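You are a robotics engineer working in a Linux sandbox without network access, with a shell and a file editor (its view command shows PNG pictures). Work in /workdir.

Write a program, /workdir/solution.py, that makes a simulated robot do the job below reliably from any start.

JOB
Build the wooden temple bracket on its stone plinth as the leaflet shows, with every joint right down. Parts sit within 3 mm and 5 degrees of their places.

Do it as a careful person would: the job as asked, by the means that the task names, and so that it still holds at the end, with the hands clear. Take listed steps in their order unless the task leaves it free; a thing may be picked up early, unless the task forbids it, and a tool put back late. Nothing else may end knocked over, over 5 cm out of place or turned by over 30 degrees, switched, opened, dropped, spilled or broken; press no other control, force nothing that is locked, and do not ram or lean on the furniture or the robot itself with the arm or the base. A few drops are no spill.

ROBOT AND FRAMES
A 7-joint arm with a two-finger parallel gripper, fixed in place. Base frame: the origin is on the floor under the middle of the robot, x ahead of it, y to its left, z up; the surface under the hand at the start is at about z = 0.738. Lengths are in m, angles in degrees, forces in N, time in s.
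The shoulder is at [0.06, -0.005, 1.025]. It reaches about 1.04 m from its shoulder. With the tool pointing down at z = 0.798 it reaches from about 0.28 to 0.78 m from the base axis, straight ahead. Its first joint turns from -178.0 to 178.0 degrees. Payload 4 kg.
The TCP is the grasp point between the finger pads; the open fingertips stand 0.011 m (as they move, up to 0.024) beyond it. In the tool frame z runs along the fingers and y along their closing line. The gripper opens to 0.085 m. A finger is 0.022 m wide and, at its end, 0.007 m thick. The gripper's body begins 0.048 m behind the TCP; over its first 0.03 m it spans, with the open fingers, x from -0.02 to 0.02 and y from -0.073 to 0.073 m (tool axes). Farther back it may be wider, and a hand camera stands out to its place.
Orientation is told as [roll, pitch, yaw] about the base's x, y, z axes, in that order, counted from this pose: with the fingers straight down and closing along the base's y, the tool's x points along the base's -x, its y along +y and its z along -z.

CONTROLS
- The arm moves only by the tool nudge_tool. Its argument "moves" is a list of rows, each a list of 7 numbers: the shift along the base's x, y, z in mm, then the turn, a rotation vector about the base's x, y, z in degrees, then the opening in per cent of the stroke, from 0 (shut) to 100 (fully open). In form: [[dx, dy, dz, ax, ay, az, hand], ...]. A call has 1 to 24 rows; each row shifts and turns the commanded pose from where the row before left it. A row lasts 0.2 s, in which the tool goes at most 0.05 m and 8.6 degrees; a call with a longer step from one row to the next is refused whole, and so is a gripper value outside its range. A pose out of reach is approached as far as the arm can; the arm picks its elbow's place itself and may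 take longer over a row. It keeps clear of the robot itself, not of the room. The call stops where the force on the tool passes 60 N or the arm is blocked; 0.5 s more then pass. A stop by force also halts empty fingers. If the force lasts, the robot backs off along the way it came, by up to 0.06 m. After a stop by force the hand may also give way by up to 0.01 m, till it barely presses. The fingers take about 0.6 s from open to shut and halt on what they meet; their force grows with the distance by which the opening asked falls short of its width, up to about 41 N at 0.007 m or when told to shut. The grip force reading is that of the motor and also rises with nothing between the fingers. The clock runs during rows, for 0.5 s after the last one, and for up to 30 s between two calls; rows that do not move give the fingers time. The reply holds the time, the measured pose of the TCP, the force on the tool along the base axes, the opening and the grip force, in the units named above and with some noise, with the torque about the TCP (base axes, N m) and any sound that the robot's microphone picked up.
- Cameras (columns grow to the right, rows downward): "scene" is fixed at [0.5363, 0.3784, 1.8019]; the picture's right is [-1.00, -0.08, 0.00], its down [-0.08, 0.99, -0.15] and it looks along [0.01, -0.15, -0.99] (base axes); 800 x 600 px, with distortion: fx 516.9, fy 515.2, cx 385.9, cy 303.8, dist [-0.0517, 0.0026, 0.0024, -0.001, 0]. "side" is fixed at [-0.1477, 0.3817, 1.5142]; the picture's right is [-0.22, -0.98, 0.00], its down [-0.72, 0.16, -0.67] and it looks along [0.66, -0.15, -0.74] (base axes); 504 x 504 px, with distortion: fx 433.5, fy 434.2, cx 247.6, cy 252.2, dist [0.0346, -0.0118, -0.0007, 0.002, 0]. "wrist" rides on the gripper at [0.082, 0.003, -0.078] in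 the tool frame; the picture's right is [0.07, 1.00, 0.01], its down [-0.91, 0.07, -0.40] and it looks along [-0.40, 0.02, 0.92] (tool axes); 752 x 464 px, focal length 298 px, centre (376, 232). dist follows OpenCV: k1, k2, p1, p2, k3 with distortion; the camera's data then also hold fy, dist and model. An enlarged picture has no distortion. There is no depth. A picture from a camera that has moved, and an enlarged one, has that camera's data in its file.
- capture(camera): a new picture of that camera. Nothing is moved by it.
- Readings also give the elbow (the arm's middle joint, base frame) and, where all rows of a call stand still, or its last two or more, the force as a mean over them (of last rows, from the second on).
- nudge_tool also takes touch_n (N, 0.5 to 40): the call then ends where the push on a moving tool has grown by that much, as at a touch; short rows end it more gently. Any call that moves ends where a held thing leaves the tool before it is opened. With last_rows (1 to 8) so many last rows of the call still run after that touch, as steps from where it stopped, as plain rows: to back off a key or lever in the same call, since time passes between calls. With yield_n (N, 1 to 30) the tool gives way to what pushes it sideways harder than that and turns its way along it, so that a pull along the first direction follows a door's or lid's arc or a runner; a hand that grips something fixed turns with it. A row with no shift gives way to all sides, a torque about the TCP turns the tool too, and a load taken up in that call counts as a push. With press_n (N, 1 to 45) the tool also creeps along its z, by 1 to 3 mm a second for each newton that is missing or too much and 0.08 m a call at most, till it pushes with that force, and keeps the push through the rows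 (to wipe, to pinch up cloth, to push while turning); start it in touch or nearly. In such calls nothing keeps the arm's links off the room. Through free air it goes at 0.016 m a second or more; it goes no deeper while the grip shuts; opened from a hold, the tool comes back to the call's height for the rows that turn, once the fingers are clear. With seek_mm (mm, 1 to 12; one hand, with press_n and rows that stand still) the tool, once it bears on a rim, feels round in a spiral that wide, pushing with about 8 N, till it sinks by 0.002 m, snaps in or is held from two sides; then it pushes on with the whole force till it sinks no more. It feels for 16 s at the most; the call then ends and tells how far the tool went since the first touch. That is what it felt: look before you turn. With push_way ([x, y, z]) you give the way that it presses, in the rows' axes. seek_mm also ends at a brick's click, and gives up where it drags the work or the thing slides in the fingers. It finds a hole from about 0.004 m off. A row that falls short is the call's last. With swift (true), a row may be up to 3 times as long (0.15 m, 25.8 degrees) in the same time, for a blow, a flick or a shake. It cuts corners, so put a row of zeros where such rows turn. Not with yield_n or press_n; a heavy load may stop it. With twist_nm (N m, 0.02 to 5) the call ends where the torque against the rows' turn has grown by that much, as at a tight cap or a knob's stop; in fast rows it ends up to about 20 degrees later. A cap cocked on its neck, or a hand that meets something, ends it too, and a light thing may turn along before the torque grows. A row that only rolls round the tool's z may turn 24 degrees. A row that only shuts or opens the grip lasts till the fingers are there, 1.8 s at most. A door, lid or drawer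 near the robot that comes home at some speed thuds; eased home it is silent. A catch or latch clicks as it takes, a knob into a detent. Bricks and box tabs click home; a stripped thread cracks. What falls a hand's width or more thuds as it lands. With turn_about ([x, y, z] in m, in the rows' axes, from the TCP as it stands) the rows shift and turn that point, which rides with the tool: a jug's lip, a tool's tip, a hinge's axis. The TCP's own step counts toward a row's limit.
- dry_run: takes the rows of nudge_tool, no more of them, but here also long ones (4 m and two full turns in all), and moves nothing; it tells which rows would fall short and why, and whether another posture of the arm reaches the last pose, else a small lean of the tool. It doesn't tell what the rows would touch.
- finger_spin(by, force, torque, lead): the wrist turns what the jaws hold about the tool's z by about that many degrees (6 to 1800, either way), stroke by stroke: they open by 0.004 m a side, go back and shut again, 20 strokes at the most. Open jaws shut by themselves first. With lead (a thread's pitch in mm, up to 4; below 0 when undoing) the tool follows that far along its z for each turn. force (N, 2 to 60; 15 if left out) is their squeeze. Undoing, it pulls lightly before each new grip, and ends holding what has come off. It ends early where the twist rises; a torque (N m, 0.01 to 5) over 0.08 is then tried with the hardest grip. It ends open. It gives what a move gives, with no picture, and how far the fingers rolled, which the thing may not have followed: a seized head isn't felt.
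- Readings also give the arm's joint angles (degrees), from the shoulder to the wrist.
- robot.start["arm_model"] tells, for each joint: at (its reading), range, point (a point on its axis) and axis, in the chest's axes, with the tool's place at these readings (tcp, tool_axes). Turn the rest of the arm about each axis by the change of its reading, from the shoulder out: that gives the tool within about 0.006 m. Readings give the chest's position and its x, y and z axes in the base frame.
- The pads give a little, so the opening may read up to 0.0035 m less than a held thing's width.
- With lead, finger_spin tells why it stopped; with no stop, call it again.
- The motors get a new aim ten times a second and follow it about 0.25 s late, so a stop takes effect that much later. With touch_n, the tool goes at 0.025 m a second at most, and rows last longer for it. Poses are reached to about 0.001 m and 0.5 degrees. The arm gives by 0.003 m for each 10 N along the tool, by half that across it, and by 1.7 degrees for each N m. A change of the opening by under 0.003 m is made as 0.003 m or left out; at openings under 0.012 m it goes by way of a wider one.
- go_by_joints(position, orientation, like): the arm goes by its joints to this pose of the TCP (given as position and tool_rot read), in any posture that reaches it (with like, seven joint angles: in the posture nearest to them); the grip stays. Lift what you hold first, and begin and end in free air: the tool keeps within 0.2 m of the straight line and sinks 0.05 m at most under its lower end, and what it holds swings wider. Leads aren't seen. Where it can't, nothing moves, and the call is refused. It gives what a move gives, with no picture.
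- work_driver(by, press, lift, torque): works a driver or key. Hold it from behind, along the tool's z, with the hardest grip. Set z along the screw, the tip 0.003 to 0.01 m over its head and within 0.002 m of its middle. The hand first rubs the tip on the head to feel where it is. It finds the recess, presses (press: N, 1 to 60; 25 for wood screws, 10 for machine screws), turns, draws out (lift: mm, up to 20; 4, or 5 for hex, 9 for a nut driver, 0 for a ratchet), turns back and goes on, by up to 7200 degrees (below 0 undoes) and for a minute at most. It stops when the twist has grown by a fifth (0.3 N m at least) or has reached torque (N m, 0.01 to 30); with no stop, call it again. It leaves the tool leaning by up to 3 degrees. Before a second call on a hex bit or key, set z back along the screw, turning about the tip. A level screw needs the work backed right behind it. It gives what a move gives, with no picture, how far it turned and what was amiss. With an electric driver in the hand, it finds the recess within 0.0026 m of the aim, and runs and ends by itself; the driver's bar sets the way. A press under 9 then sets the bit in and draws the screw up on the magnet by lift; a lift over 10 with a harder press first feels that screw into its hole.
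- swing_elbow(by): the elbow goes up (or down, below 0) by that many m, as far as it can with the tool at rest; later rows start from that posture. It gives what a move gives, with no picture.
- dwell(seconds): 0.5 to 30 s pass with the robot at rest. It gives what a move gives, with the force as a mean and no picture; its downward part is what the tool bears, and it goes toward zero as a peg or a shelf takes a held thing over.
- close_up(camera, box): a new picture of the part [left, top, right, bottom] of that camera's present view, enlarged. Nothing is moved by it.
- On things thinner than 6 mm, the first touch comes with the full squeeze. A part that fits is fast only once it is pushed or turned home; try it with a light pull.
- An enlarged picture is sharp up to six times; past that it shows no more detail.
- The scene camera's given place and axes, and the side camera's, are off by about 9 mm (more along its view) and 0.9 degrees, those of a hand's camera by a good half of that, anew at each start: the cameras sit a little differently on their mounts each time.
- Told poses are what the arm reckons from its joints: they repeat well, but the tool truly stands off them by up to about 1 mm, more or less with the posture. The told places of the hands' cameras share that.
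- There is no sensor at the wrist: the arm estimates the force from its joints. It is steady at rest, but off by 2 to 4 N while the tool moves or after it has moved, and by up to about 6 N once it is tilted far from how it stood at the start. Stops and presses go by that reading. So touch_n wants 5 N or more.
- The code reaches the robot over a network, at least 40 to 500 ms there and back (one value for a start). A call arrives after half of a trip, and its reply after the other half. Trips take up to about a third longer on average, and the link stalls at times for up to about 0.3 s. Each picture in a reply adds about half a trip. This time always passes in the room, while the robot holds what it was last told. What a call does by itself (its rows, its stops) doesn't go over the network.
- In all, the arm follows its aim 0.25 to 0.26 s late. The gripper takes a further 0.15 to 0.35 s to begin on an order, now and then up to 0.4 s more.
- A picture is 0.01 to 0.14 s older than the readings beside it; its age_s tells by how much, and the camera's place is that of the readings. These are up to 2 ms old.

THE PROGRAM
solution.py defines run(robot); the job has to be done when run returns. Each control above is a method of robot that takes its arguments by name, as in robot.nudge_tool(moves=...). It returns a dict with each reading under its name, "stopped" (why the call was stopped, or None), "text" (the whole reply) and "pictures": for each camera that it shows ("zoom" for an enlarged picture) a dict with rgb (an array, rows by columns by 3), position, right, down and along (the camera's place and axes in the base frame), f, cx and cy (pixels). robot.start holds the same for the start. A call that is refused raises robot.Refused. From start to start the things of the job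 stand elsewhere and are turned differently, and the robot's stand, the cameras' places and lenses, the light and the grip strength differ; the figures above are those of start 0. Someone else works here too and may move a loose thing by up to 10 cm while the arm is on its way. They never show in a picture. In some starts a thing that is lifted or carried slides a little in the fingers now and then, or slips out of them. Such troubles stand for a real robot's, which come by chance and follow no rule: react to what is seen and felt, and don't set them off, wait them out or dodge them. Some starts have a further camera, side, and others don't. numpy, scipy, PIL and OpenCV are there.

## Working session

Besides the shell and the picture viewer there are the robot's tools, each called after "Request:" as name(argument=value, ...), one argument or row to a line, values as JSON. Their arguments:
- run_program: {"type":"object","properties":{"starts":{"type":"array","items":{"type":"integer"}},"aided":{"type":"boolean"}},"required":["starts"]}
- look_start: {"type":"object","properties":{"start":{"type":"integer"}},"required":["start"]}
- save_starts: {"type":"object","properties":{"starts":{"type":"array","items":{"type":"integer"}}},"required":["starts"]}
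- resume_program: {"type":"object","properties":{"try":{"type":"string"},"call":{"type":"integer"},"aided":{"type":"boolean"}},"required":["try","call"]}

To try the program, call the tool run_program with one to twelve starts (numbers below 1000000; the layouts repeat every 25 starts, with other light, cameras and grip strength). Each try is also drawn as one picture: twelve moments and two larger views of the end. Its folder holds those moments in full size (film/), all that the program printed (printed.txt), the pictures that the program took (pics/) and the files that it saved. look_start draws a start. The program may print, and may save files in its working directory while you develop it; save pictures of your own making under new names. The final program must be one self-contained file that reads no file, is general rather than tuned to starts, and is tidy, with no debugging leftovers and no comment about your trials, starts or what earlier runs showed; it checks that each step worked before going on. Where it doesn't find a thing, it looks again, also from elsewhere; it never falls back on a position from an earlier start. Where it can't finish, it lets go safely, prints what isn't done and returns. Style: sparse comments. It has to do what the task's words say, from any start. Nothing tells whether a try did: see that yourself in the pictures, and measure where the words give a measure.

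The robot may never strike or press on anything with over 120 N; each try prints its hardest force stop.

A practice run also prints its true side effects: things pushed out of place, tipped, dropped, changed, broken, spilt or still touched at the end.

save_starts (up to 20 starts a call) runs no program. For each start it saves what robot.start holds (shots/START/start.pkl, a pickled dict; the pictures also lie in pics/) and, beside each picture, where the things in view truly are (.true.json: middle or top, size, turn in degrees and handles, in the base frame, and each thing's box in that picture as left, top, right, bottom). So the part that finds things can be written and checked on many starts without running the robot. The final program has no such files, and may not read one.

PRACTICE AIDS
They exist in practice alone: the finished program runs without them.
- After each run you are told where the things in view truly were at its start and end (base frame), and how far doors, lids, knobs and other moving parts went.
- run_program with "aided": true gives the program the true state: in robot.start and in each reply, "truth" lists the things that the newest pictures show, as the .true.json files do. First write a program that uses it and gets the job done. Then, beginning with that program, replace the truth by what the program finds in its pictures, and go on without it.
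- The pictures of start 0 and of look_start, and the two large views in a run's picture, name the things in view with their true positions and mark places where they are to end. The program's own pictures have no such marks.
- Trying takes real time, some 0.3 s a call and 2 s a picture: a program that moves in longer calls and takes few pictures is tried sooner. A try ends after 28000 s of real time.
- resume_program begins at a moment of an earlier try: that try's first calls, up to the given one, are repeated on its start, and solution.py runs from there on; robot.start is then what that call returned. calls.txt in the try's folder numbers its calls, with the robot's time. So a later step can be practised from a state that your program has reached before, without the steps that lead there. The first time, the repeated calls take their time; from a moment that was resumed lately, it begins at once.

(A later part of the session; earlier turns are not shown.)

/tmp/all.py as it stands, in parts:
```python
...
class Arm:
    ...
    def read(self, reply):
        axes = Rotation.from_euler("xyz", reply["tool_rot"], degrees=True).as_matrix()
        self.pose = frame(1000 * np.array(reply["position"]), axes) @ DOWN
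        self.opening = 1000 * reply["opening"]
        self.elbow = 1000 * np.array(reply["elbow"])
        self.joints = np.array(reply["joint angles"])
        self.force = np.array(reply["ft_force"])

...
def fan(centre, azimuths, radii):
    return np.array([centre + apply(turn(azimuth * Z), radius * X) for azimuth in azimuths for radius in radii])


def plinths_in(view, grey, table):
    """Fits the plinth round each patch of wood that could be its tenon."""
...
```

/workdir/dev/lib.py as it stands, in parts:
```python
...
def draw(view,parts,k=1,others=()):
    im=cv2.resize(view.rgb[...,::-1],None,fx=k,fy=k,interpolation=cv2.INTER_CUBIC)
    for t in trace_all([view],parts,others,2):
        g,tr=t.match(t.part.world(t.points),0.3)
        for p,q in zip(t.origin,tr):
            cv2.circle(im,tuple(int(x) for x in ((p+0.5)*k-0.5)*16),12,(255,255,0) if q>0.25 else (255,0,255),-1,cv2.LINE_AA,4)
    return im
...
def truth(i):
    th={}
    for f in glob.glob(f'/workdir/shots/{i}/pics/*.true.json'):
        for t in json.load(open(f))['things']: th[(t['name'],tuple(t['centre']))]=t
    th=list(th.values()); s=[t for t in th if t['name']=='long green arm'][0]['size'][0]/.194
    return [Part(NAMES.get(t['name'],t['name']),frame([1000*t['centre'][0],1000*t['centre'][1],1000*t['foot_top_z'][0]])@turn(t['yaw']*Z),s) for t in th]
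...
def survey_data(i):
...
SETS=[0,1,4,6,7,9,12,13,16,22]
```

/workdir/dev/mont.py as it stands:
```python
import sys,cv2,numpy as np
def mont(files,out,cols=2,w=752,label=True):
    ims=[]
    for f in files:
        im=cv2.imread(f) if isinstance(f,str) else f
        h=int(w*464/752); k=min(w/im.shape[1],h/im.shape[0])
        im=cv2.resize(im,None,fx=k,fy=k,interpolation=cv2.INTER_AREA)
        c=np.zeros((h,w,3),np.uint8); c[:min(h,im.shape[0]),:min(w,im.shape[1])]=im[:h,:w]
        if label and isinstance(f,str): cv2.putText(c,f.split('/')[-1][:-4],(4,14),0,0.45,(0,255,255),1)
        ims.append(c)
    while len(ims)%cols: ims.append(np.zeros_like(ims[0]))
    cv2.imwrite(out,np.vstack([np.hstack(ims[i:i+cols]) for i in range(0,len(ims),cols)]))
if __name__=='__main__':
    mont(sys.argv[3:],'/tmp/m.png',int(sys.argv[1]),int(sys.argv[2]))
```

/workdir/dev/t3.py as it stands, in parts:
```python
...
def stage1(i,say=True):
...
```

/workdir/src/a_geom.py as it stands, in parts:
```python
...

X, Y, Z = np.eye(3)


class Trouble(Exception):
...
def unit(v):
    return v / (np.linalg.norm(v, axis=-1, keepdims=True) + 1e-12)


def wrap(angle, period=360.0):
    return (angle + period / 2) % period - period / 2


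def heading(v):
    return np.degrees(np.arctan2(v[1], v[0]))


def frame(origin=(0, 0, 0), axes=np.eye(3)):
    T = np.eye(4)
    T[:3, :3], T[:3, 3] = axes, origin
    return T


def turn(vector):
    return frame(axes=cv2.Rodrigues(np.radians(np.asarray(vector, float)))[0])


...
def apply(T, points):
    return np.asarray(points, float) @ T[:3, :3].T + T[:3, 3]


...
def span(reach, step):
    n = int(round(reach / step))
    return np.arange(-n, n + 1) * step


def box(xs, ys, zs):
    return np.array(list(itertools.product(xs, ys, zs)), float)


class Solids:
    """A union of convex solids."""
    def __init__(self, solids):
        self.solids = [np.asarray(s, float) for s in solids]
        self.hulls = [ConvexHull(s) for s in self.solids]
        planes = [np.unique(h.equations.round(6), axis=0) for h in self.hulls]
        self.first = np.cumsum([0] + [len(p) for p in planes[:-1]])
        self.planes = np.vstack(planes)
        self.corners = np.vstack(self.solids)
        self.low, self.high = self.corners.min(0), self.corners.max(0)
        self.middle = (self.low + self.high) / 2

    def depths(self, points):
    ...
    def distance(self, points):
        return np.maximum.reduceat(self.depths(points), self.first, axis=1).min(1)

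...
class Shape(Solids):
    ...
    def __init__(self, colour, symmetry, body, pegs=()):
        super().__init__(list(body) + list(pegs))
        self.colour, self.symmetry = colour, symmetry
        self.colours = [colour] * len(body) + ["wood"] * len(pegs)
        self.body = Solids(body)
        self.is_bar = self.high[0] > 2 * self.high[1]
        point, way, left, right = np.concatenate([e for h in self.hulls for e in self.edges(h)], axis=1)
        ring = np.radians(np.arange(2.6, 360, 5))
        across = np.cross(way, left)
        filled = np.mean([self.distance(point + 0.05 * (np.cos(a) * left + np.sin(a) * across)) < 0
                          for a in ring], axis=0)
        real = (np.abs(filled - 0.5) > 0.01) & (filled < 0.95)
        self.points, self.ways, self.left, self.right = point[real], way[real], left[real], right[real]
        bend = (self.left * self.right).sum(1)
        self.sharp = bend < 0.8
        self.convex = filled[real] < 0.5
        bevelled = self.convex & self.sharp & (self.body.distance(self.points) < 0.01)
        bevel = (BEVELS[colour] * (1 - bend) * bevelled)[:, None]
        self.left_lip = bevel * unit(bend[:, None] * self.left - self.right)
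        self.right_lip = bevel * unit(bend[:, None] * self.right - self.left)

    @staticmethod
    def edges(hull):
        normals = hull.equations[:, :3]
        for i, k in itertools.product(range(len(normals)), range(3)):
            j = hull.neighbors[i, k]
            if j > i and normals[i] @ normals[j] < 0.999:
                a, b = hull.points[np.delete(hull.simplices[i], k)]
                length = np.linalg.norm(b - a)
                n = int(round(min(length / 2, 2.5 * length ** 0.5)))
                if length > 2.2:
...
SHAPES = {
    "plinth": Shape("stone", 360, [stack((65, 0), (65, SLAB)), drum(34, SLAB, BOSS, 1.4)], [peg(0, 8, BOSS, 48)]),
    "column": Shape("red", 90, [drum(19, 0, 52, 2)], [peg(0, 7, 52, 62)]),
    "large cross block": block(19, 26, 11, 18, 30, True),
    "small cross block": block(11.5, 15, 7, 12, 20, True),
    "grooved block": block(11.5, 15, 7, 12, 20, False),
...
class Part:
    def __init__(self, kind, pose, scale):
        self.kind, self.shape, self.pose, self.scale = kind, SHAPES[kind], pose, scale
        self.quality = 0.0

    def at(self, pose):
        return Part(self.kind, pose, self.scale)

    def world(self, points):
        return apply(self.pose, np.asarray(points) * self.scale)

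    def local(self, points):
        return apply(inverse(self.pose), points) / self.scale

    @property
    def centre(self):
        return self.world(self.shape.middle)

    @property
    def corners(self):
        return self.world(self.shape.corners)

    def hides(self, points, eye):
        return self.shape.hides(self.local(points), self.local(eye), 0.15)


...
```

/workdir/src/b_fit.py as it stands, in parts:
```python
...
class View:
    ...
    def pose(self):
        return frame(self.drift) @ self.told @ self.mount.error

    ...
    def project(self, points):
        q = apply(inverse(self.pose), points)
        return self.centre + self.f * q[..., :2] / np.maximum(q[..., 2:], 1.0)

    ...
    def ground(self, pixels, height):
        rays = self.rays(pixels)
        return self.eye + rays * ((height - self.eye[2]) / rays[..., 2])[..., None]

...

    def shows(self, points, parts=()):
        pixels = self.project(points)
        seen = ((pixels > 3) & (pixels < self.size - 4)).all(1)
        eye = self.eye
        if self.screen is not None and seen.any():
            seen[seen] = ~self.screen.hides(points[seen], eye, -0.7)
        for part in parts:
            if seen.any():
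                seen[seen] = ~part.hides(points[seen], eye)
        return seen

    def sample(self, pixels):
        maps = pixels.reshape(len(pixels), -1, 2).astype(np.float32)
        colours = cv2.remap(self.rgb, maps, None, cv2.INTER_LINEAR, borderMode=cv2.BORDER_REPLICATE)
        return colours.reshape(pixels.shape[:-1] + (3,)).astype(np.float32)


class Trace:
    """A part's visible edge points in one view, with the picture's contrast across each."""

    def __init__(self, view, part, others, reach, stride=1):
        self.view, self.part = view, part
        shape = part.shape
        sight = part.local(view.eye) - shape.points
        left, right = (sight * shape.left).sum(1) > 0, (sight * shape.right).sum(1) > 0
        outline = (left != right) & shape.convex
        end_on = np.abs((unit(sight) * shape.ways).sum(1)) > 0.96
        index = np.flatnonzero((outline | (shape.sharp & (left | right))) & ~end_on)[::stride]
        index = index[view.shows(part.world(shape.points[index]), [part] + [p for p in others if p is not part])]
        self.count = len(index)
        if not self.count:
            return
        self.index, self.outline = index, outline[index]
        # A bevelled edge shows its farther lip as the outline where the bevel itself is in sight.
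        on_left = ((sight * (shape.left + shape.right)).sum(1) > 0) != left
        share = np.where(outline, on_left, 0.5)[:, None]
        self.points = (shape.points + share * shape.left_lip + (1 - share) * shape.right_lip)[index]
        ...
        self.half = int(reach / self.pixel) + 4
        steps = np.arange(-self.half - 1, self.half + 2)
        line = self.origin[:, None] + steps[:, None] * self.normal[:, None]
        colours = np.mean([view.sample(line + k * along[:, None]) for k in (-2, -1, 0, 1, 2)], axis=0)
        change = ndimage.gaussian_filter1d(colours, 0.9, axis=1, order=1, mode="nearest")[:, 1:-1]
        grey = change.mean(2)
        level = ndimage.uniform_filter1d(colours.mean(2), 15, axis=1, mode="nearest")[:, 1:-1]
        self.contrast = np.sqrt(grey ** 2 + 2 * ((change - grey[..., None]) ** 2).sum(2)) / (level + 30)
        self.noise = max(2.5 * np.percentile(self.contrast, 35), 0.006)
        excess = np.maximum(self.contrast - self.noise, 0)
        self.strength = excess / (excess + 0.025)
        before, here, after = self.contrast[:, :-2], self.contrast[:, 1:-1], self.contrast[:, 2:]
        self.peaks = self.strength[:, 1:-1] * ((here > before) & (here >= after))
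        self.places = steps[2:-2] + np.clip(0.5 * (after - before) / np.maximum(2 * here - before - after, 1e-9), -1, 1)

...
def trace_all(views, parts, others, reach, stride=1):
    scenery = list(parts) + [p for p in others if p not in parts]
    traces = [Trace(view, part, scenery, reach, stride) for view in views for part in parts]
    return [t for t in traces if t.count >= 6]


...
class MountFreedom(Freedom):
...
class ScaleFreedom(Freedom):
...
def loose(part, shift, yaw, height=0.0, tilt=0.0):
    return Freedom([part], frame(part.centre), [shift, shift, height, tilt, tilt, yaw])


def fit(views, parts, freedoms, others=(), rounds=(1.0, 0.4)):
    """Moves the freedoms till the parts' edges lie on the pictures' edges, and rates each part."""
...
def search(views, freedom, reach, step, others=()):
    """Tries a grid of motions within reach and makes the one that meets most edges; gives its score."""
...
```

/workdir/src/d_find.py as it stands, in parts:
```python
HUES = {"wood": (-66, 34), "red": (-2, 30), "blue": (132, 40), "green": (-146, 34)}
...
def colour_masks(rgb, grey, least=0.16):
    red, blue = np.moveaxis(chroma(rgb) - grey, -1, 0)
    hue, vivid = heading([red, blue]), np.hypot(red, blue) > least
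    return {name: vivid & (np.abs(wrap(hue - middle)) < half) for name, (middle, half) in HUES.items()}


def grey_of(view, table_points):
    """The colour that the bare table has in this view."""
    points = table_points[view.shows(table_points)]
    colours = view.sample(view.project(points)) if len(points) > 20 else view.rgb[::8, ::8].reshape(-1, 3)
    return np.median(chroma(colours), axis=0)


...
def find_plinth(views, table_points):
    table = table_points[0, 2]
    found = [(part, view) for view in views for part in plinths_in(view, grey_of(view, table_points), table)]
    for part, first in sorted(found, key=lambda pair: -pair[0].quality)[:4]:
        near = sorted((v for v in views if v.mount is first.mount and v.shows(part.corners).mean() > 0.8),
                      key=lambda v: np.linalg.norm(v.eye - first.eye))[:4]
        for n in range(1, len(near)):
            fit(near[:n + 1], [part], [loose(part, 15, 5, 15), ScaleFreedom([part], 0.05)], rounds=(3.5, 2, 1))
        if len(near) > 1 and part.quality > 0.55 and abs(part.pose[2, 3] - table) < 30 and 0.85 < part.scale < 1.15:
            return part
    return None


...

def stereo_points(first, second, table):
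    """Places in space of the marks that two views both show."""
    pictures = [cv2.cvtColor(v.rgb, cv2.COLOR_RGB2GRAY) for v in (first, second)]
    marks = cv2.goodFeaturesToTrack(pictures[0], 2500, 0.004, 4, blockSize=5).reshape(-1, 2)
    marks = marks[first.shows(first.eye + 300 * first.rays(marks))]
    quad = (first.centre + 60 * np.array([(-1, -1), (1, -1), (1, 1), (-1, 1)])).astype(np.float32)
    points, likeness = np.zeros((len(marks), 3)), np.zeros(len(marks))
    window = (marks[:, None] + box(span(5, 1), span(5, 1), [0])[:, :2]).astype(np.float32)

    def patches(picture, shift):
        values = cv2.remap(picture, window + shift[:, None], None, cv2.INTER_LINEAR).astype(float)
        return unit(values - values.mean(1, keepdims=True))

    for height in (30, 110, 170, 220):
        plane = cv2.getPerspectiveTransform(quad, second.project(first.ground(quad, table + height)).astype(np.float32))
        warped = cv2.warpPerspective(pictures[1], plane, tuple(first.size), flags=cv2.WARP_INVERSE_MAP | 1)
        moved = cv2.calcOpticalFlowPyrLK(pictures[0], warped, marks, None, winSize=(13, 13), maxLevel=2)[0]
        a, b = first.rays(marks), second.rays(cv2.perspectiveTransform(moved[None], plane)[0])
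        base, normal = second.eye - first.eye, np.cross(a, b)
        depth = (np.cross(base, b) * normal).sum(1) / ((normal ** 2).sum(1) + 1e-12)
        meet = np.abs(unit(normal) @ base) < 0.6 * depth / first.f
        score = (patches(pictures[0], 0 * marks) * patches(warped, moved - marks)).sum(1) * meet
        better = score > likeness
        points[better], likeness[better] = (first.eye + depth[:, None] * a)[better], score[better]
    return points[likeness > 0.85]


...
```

View /tmp/m.png

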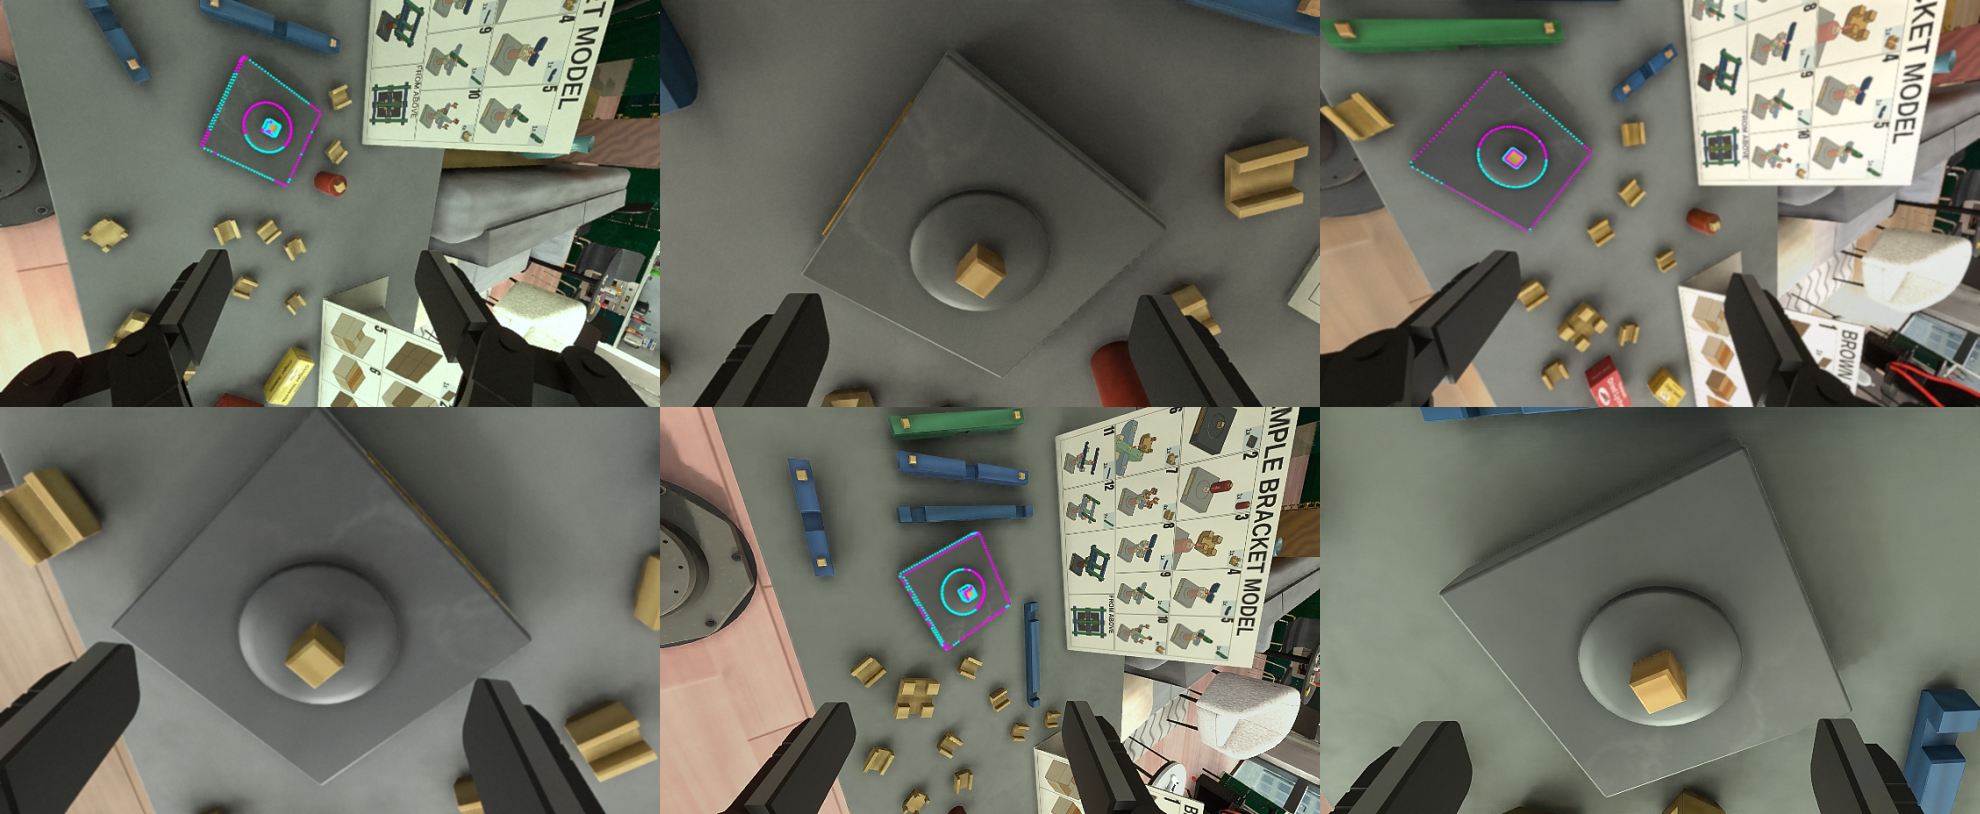

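```bash
cd /workdir && python - <<'E'
s=open('src/b_fit.py').read()
s=s.replace('''        self.noise = max(2.5 * np.percentile(self.contrast, 35), 0.006)
        excess = np.maximum(self.contrast - self.noise, 0)
        self.strength = excess / (excess + 0.025)
''','''        usual = 0.012 if shape.colour == "stone" else 0.025
        excess = np.maximum(self.contrast - max(2.5 * np.percentile(self.contrast, 35), usual / 4), 0)
        self.strength = excess / (excess + usual)
''')
s=s.replace('''    traces = [Trace(view, part, scenery, reach, stride) for view in views for part in parts]
''','''    traces = [Trace(view, part, view.near(part, scenery), reach, stride)
              for view in views for part in parts if view.frames(part)]
''')
s=s.replace("index = index[view.shows(part.world(shape.points[index]), [part] + [p for p in others if p is not part])]","index = index[view.shows(part.world(shape.points[index]), scenery)]")
s=s.replace("def __init__(self, view, part, others, reach, stride=1):","def __init__(self, view, part, scenery, reach, stride):")
s=s.replace('''    def shows(self, points, parts=()):
''','''    def frames(self, part):
        pixels = self.project(part.bounds)
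        return (pixels.max(0) > 0).all() and (pixels.min(0) < self.size).all()

    def near(self, part, scenery):
        """Those of the scenery that could hide some of the part."""
        sights = np.array([p.centre for p in [part, *scenery]]) - self.eye
        sizes = np.arcsin(np.minimum([p.radius for p in [part, *scenery]] / np.linalg.norm(sights, axis=1), 1))
        apart = np.arccos(np.clip(unit(sights[1:]) @ unit(sights[0]), -1, 1))
        return list(itertools.compress(scenery, apart < sizes[1:] + sizes[0]))

    def silhouette(self, parts):
        mask = np.zeros(self.rgb.shape[:2], np.uint8)
        for part in filter(self.frames, parts):
            for solid in part.shape.solids:
                outline = cv2.convexHull((8 * self.project(part.world(solid))).astype(np.int32))
                cv2.fillConvexPoly(mask, outline, 1, shift=3)
        return mask

    def shows(self, points, parts=()):
''')
s=s.replace("return frame(self.drift) @ self.told @ self.mount.error","pose = self.told @ self.mount.error\n        pose[:3, 3] += self.drift\n        return pose")
open('src/b_fit.py','w').write(s)
s=open('src/a_geom.py').read()
s=s.replace('''        self.middle = (self.low + self.high) / 2
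''','''        self.middle, self.bounds = (self.low + self.high) / 2, box(*zip(self.low, self.high))
        self.radius = np.linalg.norm(self.high - self.middle)
''')
s=s.replace('''    def hides(self, points, eye):
        return self.shape''','''    @property
    def bounds(self):
        return self.world(self.shape.bounds)

    @property
    def radius(self):
        return self.scale * self.shape.radius

    def hides(self, points, eye):
        return self.shape''')
s=s.replace("        self.quality = 0.0\n","        self.quality = self.evidence = 0.0\n")
open('src/a_geom.py','w').write(s)
s=open('src/d_find.py').read()
s=s.replace("part.quality > 0.55 and","part.quality > 0.5 and")
s=s.replace('''def stereo_points(''','''def rests(kind, upright):
    """The ways in which a part can lie on a level top."""
    shape = SHAPES[kind]
    if upright:
        return [np.eye(4)]
    if kind == "column":
        return [turn(90 * Y) @ turn(roll * Z) for roll in (0, 30, 60)]
    return [turn(90 * X), turn(180 * X)] + ([turn(90 * Y)] if shape.symmetry == 180 and not shape.is_bar else [])


def laid(kind, scale, attitude, spot):
    """A part with that attitude, lying on the spot."""
    part = Part(kind, attitude, scale)
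    return part.at(frame(spot - np.r_[part.centre[:2], part.corners[:, 2].min()]) @ attitude)


class Plan:
    """A view laid flat at one height: the patches of colour that no known part accounts for."""

    CELL = 2.0

    def __init__(self, view, grey, centre, reach, known):
        self.view, self.origin, self.cells = view, centre - reach * (X + Y), int(2 * reach / self.CELL)
        quad = self.cells / 2 + np.float32([(-9, -9), (9, -9), (9, 9), (-9, 9)])
        self.warp = cv2.getPerspectiveTransform(quad, view.project(self.place(quad)).astype(np.float32))
        masks = colour_masks(cv2.GaussianBlur(view.rgb, (0, 0), 0.8), grey, 0.19)
        self.masks = {colour: self.flat(mask, 0) for colour, mask in masks.items()}
        self.hidden = self.flat(view.silhouette([]), 1)
        self.account_for(known)

    def place(self, cells):
        return self.origin + np.asarray(cells) * self.CELL @ np.eye(2, 3)

    def flat(self, mask, outside):
        return cv2.warpPerspective(mask.astype(np.uint8), self.warp, (self.cells, self.cells), borderValue=outside,
                                   flags=cv2.WARP_INVERSE_MAP | cv2.INTER_NEAREST)

    def account_for(self, parts):
        self.hidden |= cv2.dilate(self.flat(self.view.silhouette(parts), 0), np.ones((3, 3)))

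    def patches(self, colour):
        mask = cv2.morphologyEx(self.masks[colour] & (1 - self.hidden), cv2.MORPH_OPEN, np.ones((3, 3)))
        count, labels, stats, _ = cv2.connectedComponentsWithStats(mask)
        most = 25000 if colour in ("blue", "green") else 8000
        return [np.argwhere(labels == k)[:, ::-1] for k in range(1, count)
                if 250 < stats[k, 4] * self.CELL ** 2 < most]

    def placings(self, patch, length, width):
        """The best places and headings for a rectangle in a patch, with how well it fills and bounds it."""
        middle = (patch.min(0) + patch.max(0)) // 2
        half = int((np.linalg.norm(np.ptp(patch, axis=0)) + length / self.CELL) / 2) + 4
        value = 0.55 * cv2.getRectSubPix(self.hidden, (2 * half + 1,) * 2, middle.astype(float)).astype(np.float32)
        value[tuple((patch - middle + half).T[::-1])] = 1
        inner = np.round(np.array([length, width]) / self.CELL).astype(int)
        found = []
        for angle in range(0, 180, 3 if length > 2.5 * width else 9):
            spin = cv2.getRotationMatrix2D((half, half), angle, 1)
            turned = cv2.warpAffine(value, spin, value.shape)
            fill, wider = (cv2.boxFilter(turned, -1, tuple(size), normalize=False, borderType=cv2.BORDER_CONSTANT)
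                           for size in (inner, inner + 8))
            score = fill / inner.prod() - 0.4 * (wider - fill) / ((inner + 8).prod() - inner.prod())
            _, best, _, cell = cv2.minMaxLoc(score)
            cell = cv2.invertAffineTransform(spin) @ np.r_[cell - (1 - inner % 2) / 2, 1]
            found.append((best, angle, self.place(cell + middle - half)))
        return max(found, key=lambda item: item[0])


def colour_agreement(view, grey, part, others):
    """The share of a part's visible top that has the part's colours, for its body or its pegs, whichever is worse."""
    shares = []
    for colour, spots in part.shape.spots:
        points = part.world(spots)
        points = points[view.shows(points, view.near(part, [part, *others]))]
        if len(points) >= 2:
            masks = colour_masks(view.sample(view.project(points)), grey, 0.1)
            shares.append((masks[colour] | masks["red" if colour == "wood" else colour]).mean())
    return min(shares, default=0.0)


def guesses(plan, patch, kind, scale, level, upright):
    shape = SHAPES[kind]
    for rest in rests(kind, upright):
        length, width, height = scale * np.ptp(apply(rest, shape.body.corners), axis=0)
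        is_round = kind == "column" and upright
        score, angle, spot = plan.placings(patch, length * (1 - 0.2 * is_round), width * (1 - 0.2 * is_round))
        if score < 0.55:
            continue
        spot = plan.view.ground(plan.view.project(spot), level + 0.6 * height) - 0.6 * height * Z
        period = shape.symmetry if abs(rest[2, 2]) > 0.5 else 360
        for yaw in range(0, period, 30 if is_round else 90 if abs(length - width) < 5 else 180):
            yield laid(kind, scale, turn((angle + yaw) * Z) @ rest, spot)


def settle(views, part, others, reach=5.0):
    """Fits a part that lies on a level top, from a rough guess."""
    search(views, loose(part, 1, 1), [reach, reach, 0, 0, 0, min(15, np.degrees(reach / part.radius))], 1.6, others)
    fit(views, [part], [loose(part, 3, 5, 0.3)], others, rounds=(1.2, 0.5))


def identify(plan, grey, close_views, wanted, scale, level, known, upright):
    """Finds parts of the wanted kinds in a plan; close_views gives the pictures to judge a place by."""
    found, refused = [], set()
    for colour in HUES:
        kinds = [kind for kind in SHAPES if kind in wanted and SHAPES[kind].colour == colour]
        while kinds and (patches := [p for p in plan.patches(colour) if p.tobytes() not in refused]):
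            patch, others = patches[0], known + found
            refused.add(patch.tobytes())
            trials = [part for kind in kinds for part in guesses(plan, patch, kind, scale, level, upright)]
            views = close_views(np.vstack([part.bounds for part in trials])) if trials else []
            for part in trials:
                settle(views, part, others)
                part.quality *= min(1, 0.5 + 0.7 * colour_agreement(plan.view, grey, part, others), part.evidence / 12)
            best = max(trials, key=lambda part: part.quality + 0.0003 * part.radius, default=None)
            DEBUG and DEBUG('identify', trials)
            if best and best.quality > 0.7:
                found.append(best)
                plan.account_for([best])
    return found


def stereo_points(''')
open('src/d_find.py','w').write(s)
s=open('src/a_geom.py').read()
s=s.replace('''        self.colours = [colour] * len(body) + ["wood"] * len(pegs)
        self.body = Solids(body)
''','''        self.body = Solids(body)
        self.spots = [(colour, self.face_points(self.body, 5.0))]
        self.spots += [("wood", self.face_points(Solids([one]), 2.0)) for one in pegs]
''')
s=s.replace('''    @staticmethod
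    def edges(hull):''','''        self.skin = np.vstack([self.corners, self.points[self.sharp], self.spots[0][1]])

    def face_points(self, solids, step):
        points = solids.middle + box(*[span(half, step) for half in solids.high - solids.middle])
        depths = solids.depths(points)
        nearest = np.abs(depths - solids.distance(points)[:, None]).argmin(1)
        gap = depths[np.arange(len(points)), nearest]
        points = (points - gap[:, None] * solids.planes[nearest, :3])[np.abs(gap) <= step / 2]
        return points[np.abs(self.distance(points)) < 0.01]

    @staticmethod
    def edges(hull):''').replace("self.left)\n\n        self.skin","self.left)\n        self.skin")
s=s.replace("X, Y, Z = np.eye(3)\n","X, Y, Z = np.eye(3)\nDEBUG = None\n")
open('src/a_geom.py','w').write(s)
E
cat > dev/t4.py <<'E'
from t3 import *
import lib
def stage2(i,say=True):
    arm,V,T,pl,pts=stage1(i,False); z0=pl.pose[2,3]; t0=time.time()
    pl.scale/=0.992
    sm=arm.mounts['scene']; tiles=V['tile']
    tw=pl.at(pl.pose); search(tiles,loose(tw,1,1),[45,45,0,0,0,2],3.0)
    eye=tiles[0].eye; rot=np.degrees(np.cross(unit(tw.centre-eye),unit(pl.centre-eye)))
    sm.error=turn(rot@tiles[0].told[:3,:3]); tw=pl.at(pl.pose)
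    fit(tiles,[tw],[MountFreedom(sm,[6,6,6,.6,.6,.6])],rounds=(3,1.5,.7))
    if say: print(i,'scene plinth q %.2f'%tw.quality,'%.1fs'%(time.time()-t0))
    known=[pl]; rows=[]
    def dbg(tag,tr):
        if tr:
            tr=sorted(tr,key=lambda p:-p.quality); t=min(T,key=lambda t:np.linalg.norm(t.centre-tr[0].centre))
            ok=np.linalg.norm(t.centre-tr[0].centre)<14
            rows.append(('T' if ok and t.kind==tr[0].kind and abs(wrap(heading(t.pose[:,0])-heading(tr[0].pose[:,0]),t.shape.symmetry))<6 else 'W' if ok else 'B' if 'beam' in tr[0].kind else 'F',tr[0].quality,tr[1].quality if len(tr)>1 else 0,tr[0].kind))
    lib.DEBUG=dbg
    for v in V['scene']:
        tl=[t for t in tiles if 0<int(t.name)-int(v.name)<14]
        g=grey_of(v,pts); plan=Plan(v,g,pl.pose[:3,3]+14*Z,560,known)
        known+=identify(plan,g,lambda p:tl,[k for k in SHAPES],pl.scale,z0,known,True)
    if say:
        print('  n',len(known),'%.1fs'%(time.time()-t0),'true low',['%.2f/%.2f %s'%r[1:] for r in sorted(r for r in rows if r[0] in 'TB' and r[1]>0.3)[:3]],'wrong',['%.2f/%.2f %s'%r[1:] for r in rows if r[0]=='W' and r[1]>0.3],'false',['%.2f %s'%r[1::2] for r in sorted(r for r in rows if r[0]=='F')[-3:]])
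    return arm,V,T,known,pts
if __name__=='__main__':
    ims=[]
    for i in SETS:
        arm,V,T,known,pts=stage2(i); ims.append(draw(V['scene'][0],known))
        pickle.dump(([(p.kind,p.pose,p.scale) for p in known],{k:m.error for k,m in arm.mounts.items()}),open(f'/tmp/known{i}.pkl','wb'))
    mont(ims[:9],'/tmp/m2.png',3,660)
E
python dev/t3.py; python dev/t4.py
```

```text
0  [-1.76  3.8  10.04] yaw 0.5 s 0.9973 q 0.77 0 cal [-0.02  0.72  0.49] yaw -0.0 s 0.9952 q 0.73 [-2.93 -1.81  9.  ] [-0.1  -0.25  0.39] dr 0.44 0.64 [ 1. nan  0.  0.] -0 t 2.6 0.3
1  [-3.82 -1.95  6.46] yaw -0.3 s 0.9824 q 0.63 1 cal [ 0.5  -0.64  0.84] yaw -0.4 s 0.9912 q 0.71 [ 1.32 -3.35  3.09] [-0.17  0.    0.16] dr 0.30 0.74 [nan nan  1.  0.] -0 t 1.1 0.3
4  [ 0.94 -0.52  4.84] yaw -0.2 s 0.9900 q 0.64 4 cal [ 0.25 -0.1   1.35] yaw -0.2 s 0.9878 q 0.70 [2.69 4.77 2.87] [ 0.88 -0.77 -0.11] dr 0.42 0.62 [ 0. nan  1.  0.] -0 t 0.8 0.4
6  [-4.08  7.74  0.64] yaw -0.2 s 0.9934 q 0.82 6 cal [-0.36  0.92  0.37] yaw -0.4 s 0.9903 q 0.83 [-1.37  4.67  4.78] [-0.24 -0.18 -0.01] dr 0.28 0.71 [ 0. nan  0.  1.] -0 t 1.8 0.3
7  [-6.41  1.13  1.49] yaw 0.6 s 0.9880 q 0.74 7 cal [-0.1   0.39  0.05] yaw 0.1 s 0.9934 q 0.76 [0.97 1.32 1.01] [-0.21  0.26  0.32] dr 0.28 0.72 [nan nan  0.  1.] 0 t 2.6 0.3
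0 scene plinth q 0.95 0.0s
  n 18 3.4s true low ['0.82/0.20 blue beam', '0.84/0.23 green beam', '0.84/0.30 blue beam'] wrong ['0.84/0.17 column'] false ['0.22 small cross block', '0.42 grooved block', '0.66 column']
1 scene plinth q 0.77 0.1s
  n 15 2.3s true low ['0.45/0.24 blue beam', '0.45/0.24 blue beam', '0.67/0.17 blue beam'] wrong [] false ['0.43 grooved block', '0.49 grooved block', '0.50 grooved block']
4 scene plinth q 0.62 0.1s
  n 16 5.1s true low ['0.76/0.18 blue beam', '0.78/0.17 blue beam', '0.79/0.19 green beam'] wrong ['0.32/0.31 column', '0.31/0.31 column'] false ['0.25 column', '0.30 small cross block', '0.38 grooved block']
6 scene plinth q 0.24 0.1s
  n 5 4.4s true low ['0.37/0.32 blue beam', '0.39/0.20 blue beam', '0.43/0.19 blue beam'] wrong [] false ['0.83 grooved block', '0.91 large cross block', '1.00 grooved block']
7 scene plinth q 0.85 0.1s
  n 17 2.2s true low ['0.52/0.19 green beam', '0.78/0.16 blue beam', '0.81/0.19 green beam'] wrong [] false ['0.33 small cross block', '0.44 grooved block', '0.44 grooved block']Traceback (most recent call last):
  File "/workdir/dev/t3.py", line 20, in <module>
    arm,V,T,pl,pts=stage1(i)
                   ~~~~~~^^^
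  File "/workdir/dev/t3.py", line 9, in stage1
    rep('')
    ~~~^^^^
  File "/workdir/dev/t3.py", line 8, in rep
    if say: print(i,tag,pl.pose[:3,3]-tp.pose[:3,3],'yaw %.1f s %.4f q %.2f'%(wrap(heading(pl.pose[:,0])-heading(tp.pose[:,0]),90),pl.scale/tp.scale,pl.quality),end=' ')
                        ^^^^^^^
AttributeError: 'NoneType' object has no attribute 'pose'
Traceback (most recent call last):
  File "/workdir/dev/t4.py", line 29, in <module>
    arm,V,T,known,pts=stage2(i); ims.append(draw(V['scene'][0],known))
                      ~~~~~~^^^
  File "/workdir/dev/t4.py", line 4, in stage2
    arm,V,T,pl,pts=stage1(i,False); z0=pl.pose[2,3]; t0=time.time()
                   ~~~~~~^^^^^^^^^
  File "/workdir/dev/t3.py", line 10, in stage1
    qs=[register(v,[pl],12) for v in V['cal']]
        ~~~~~~~~^^^^^^^^^^^
  File "/tmp/all.py", line 765, in register
    twins = [p.at(p.pose) for p in parts]
             ^^^^
AttributeError: 'NoneType' object has no attribute 'at'
```

View /tmp/m.png

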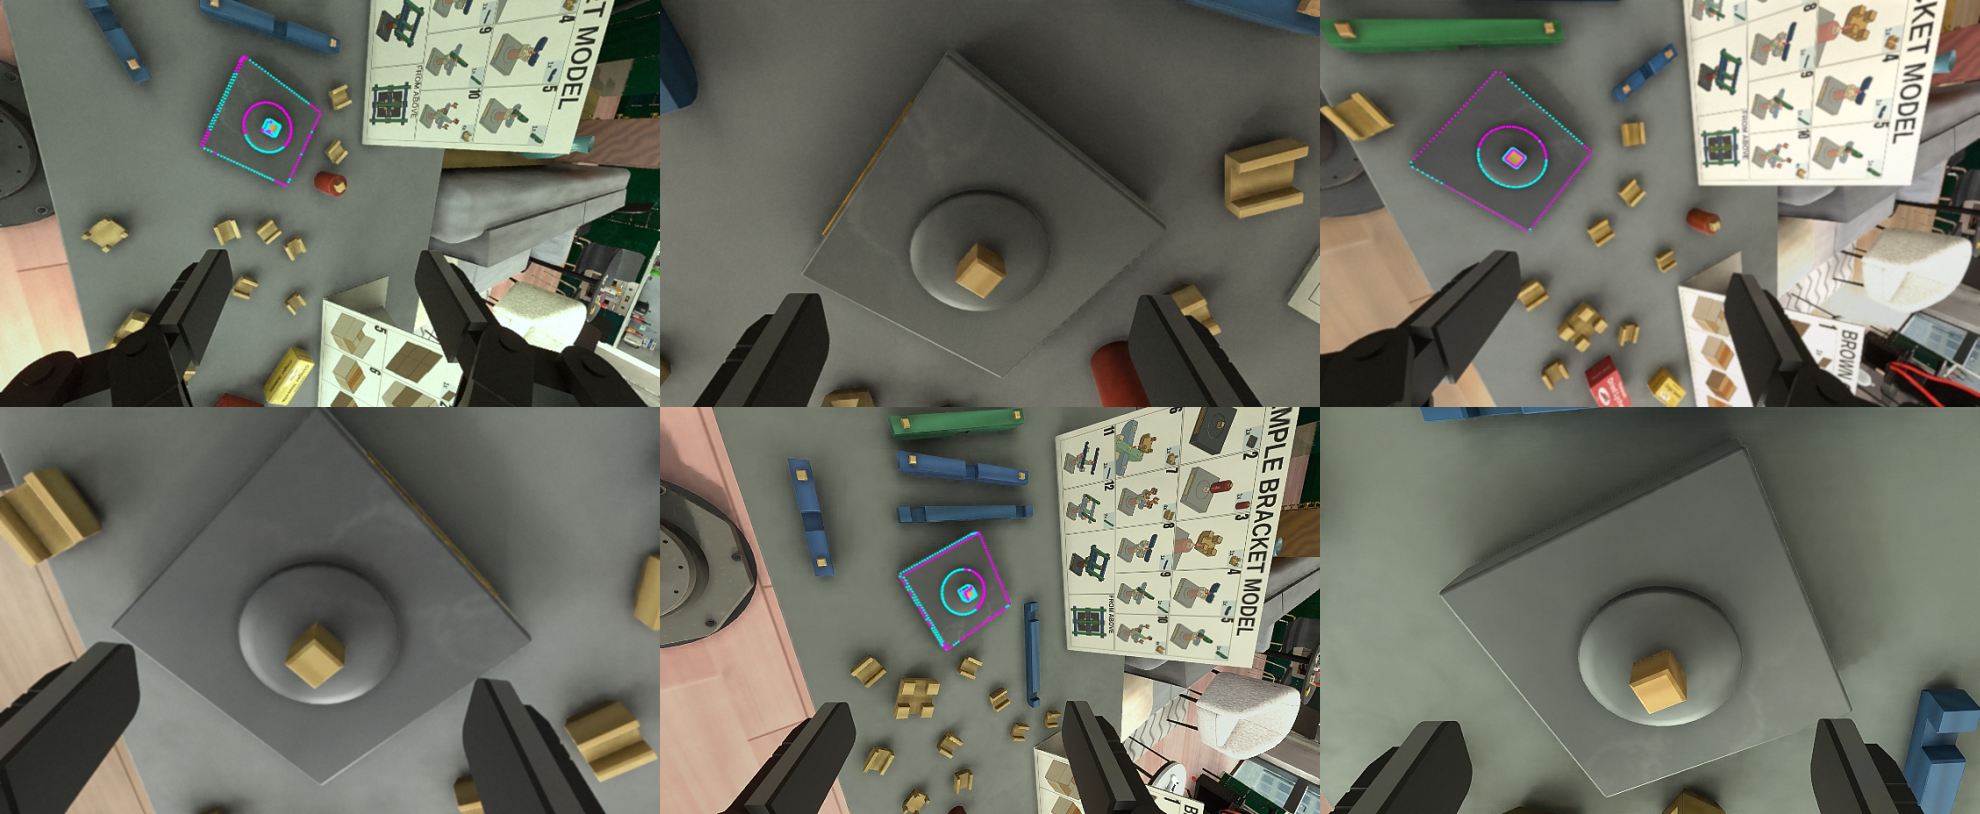

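```bash
cd /workdir && cat > /tmp/q.py <<'E'
import sys; sys.path.insert(0,'/workdir/dev')
from lib import *
for i in [9]:
    arm,V=survey_data(i); T=truth(i); tp=[p for p in T if p.kind=='plinth'][0]
    sc=arm.first['scene']; az0=heading(sc.ground(sc.centre,738)-arm.shoulder)
    pts=fan(np.array([60,0,738.]),az0+span(25,2),range(450,700,15)); views=V['sweep']
    F=[(p,v) for v in views for p in plinths_in(v,grey_of(v,pts),738)]
    for p,v in F:
        if p.quality>.45: print(v.name,p.pose[:3,3]-tp.pose[:3,3],p.scale/tp.scale,p.quality)
    part,first=max(F,key=lambda a:a[0].quality)
    near = sorted((v for v in views if v.shows(part.corners).mean() > 0.8),key=lambda v: np.linalg.norm(v.eye - first.eye))[:4]
    for n in range(1, len(near)):
        fit(near[:n + 1], [part], [loose(part, 15, 5, 15), ScaleFreedom([part], 0.05)], rounds=(3.5, 2, 1)); print(near[n].name,part.pose[:3,3]-tp.pose[:3,3],part.scale/tp.scale,part.quality)
for i in SETS:
    arm,V=survey_data(i); T=truth(i); tp=[p for p in T if p.kind=='plinth'][0]
    pts=fan(tp.pose[:3,3],range(0,360,5),(110,140))
    for v in V['scene']:
        print(i,[(np.round(p.pose[:2,3]-tp.pose[:2,3]).tolist(),round(float(p.scale/tp.scale),3),round(p.quality,2)) for p in plinths_in(v,grey_of(v,pts),tp.pose[2,3]) if p.quality>.4],end=' ')
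    print()
E
python /tmp/q.py
```

```text
020 [-9.05  7.79  2.  ] 0.9954090963831439 0.6014796351155647
022 [-10.04   4.65   2.  ] 0.9992720692411812 0.612268549577961
024 [-10.63   1.61   2.  ] 0.9976934904565329 0.7423681345120645
022 [-10.83   4.42  14.24] 0.9680700200143751 0.5323632059242158
020 [-10.22   4.73  13.09] 0.9724043618057928 0.42371839760889923
0 [([19.0, -1.0], 0.989, 0.71)] 0 [([19.0, -1.0], 0.989, 0.72)] 
1 [([5.0, -3.0], 0.985, 0.59)] 1 [([5.0, -3.0], 0.986, 0.58)] 
4 [([16.0, -13.0], 0.98, 0.42)] 4 [] 
6 [([14.0, 353.0], 0.934, 0.44), ([75.0, 289.0], 0.925, 0.46), ([29.0, 285.0], 0.939, 0.43), ([-36.0, -16.0], 0.949, 0.67)] 6 [([14.0, 353.0], 0.934, 0.44), ([75.0, 289.0], 0.925, 0.45), ([78.0, 219.0], 1.089, 0.44), ([-36.0, -16.0], 0.95, 0.66)] 
7 [([19.0, 3.0], 1.019, 0.41)] 7 [([19.0, 3.0], 1.018, 0.41)] 
9 [([266.0, 406.0], 0.956, 0.4), ([162.0, 475.0], 0.819, 0.43), ([3.0, 2.0], 0.983, 0.71)] 9 [([162.0, 475.0], 0.818, 0.43), ([3.0, 2.0], 0.987, 0.67)] 
12 [([3.0, -8.0], 1.005, 0.64)] 12 [([3.0, -8.0], 1.005, 0.62)] 
13 [([14.0, 13.0], 0.988, 0.65)] 13 [([14.0, 13.0], 0.989, 0.66)] 
16 [([55.0, 362.0], 1.013, 0.44), ([5.0, 9.0], 1.011, 0.53)] 16 [([57.0, 363.0], 1.039, 0.41), ([5.0, 9.0], 1.014, 0.53)] 
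22 [([170.0, 476.0], 1.076, 0.49), ([9.0, 5.0], 1.004, 0.79)] 22 [([169.0, 476.0], 1.077, 0.48), ([238.0, 425.0], 1.007, 0.46), ([9.0, 5.0], 1.004, 0.78)] 
```

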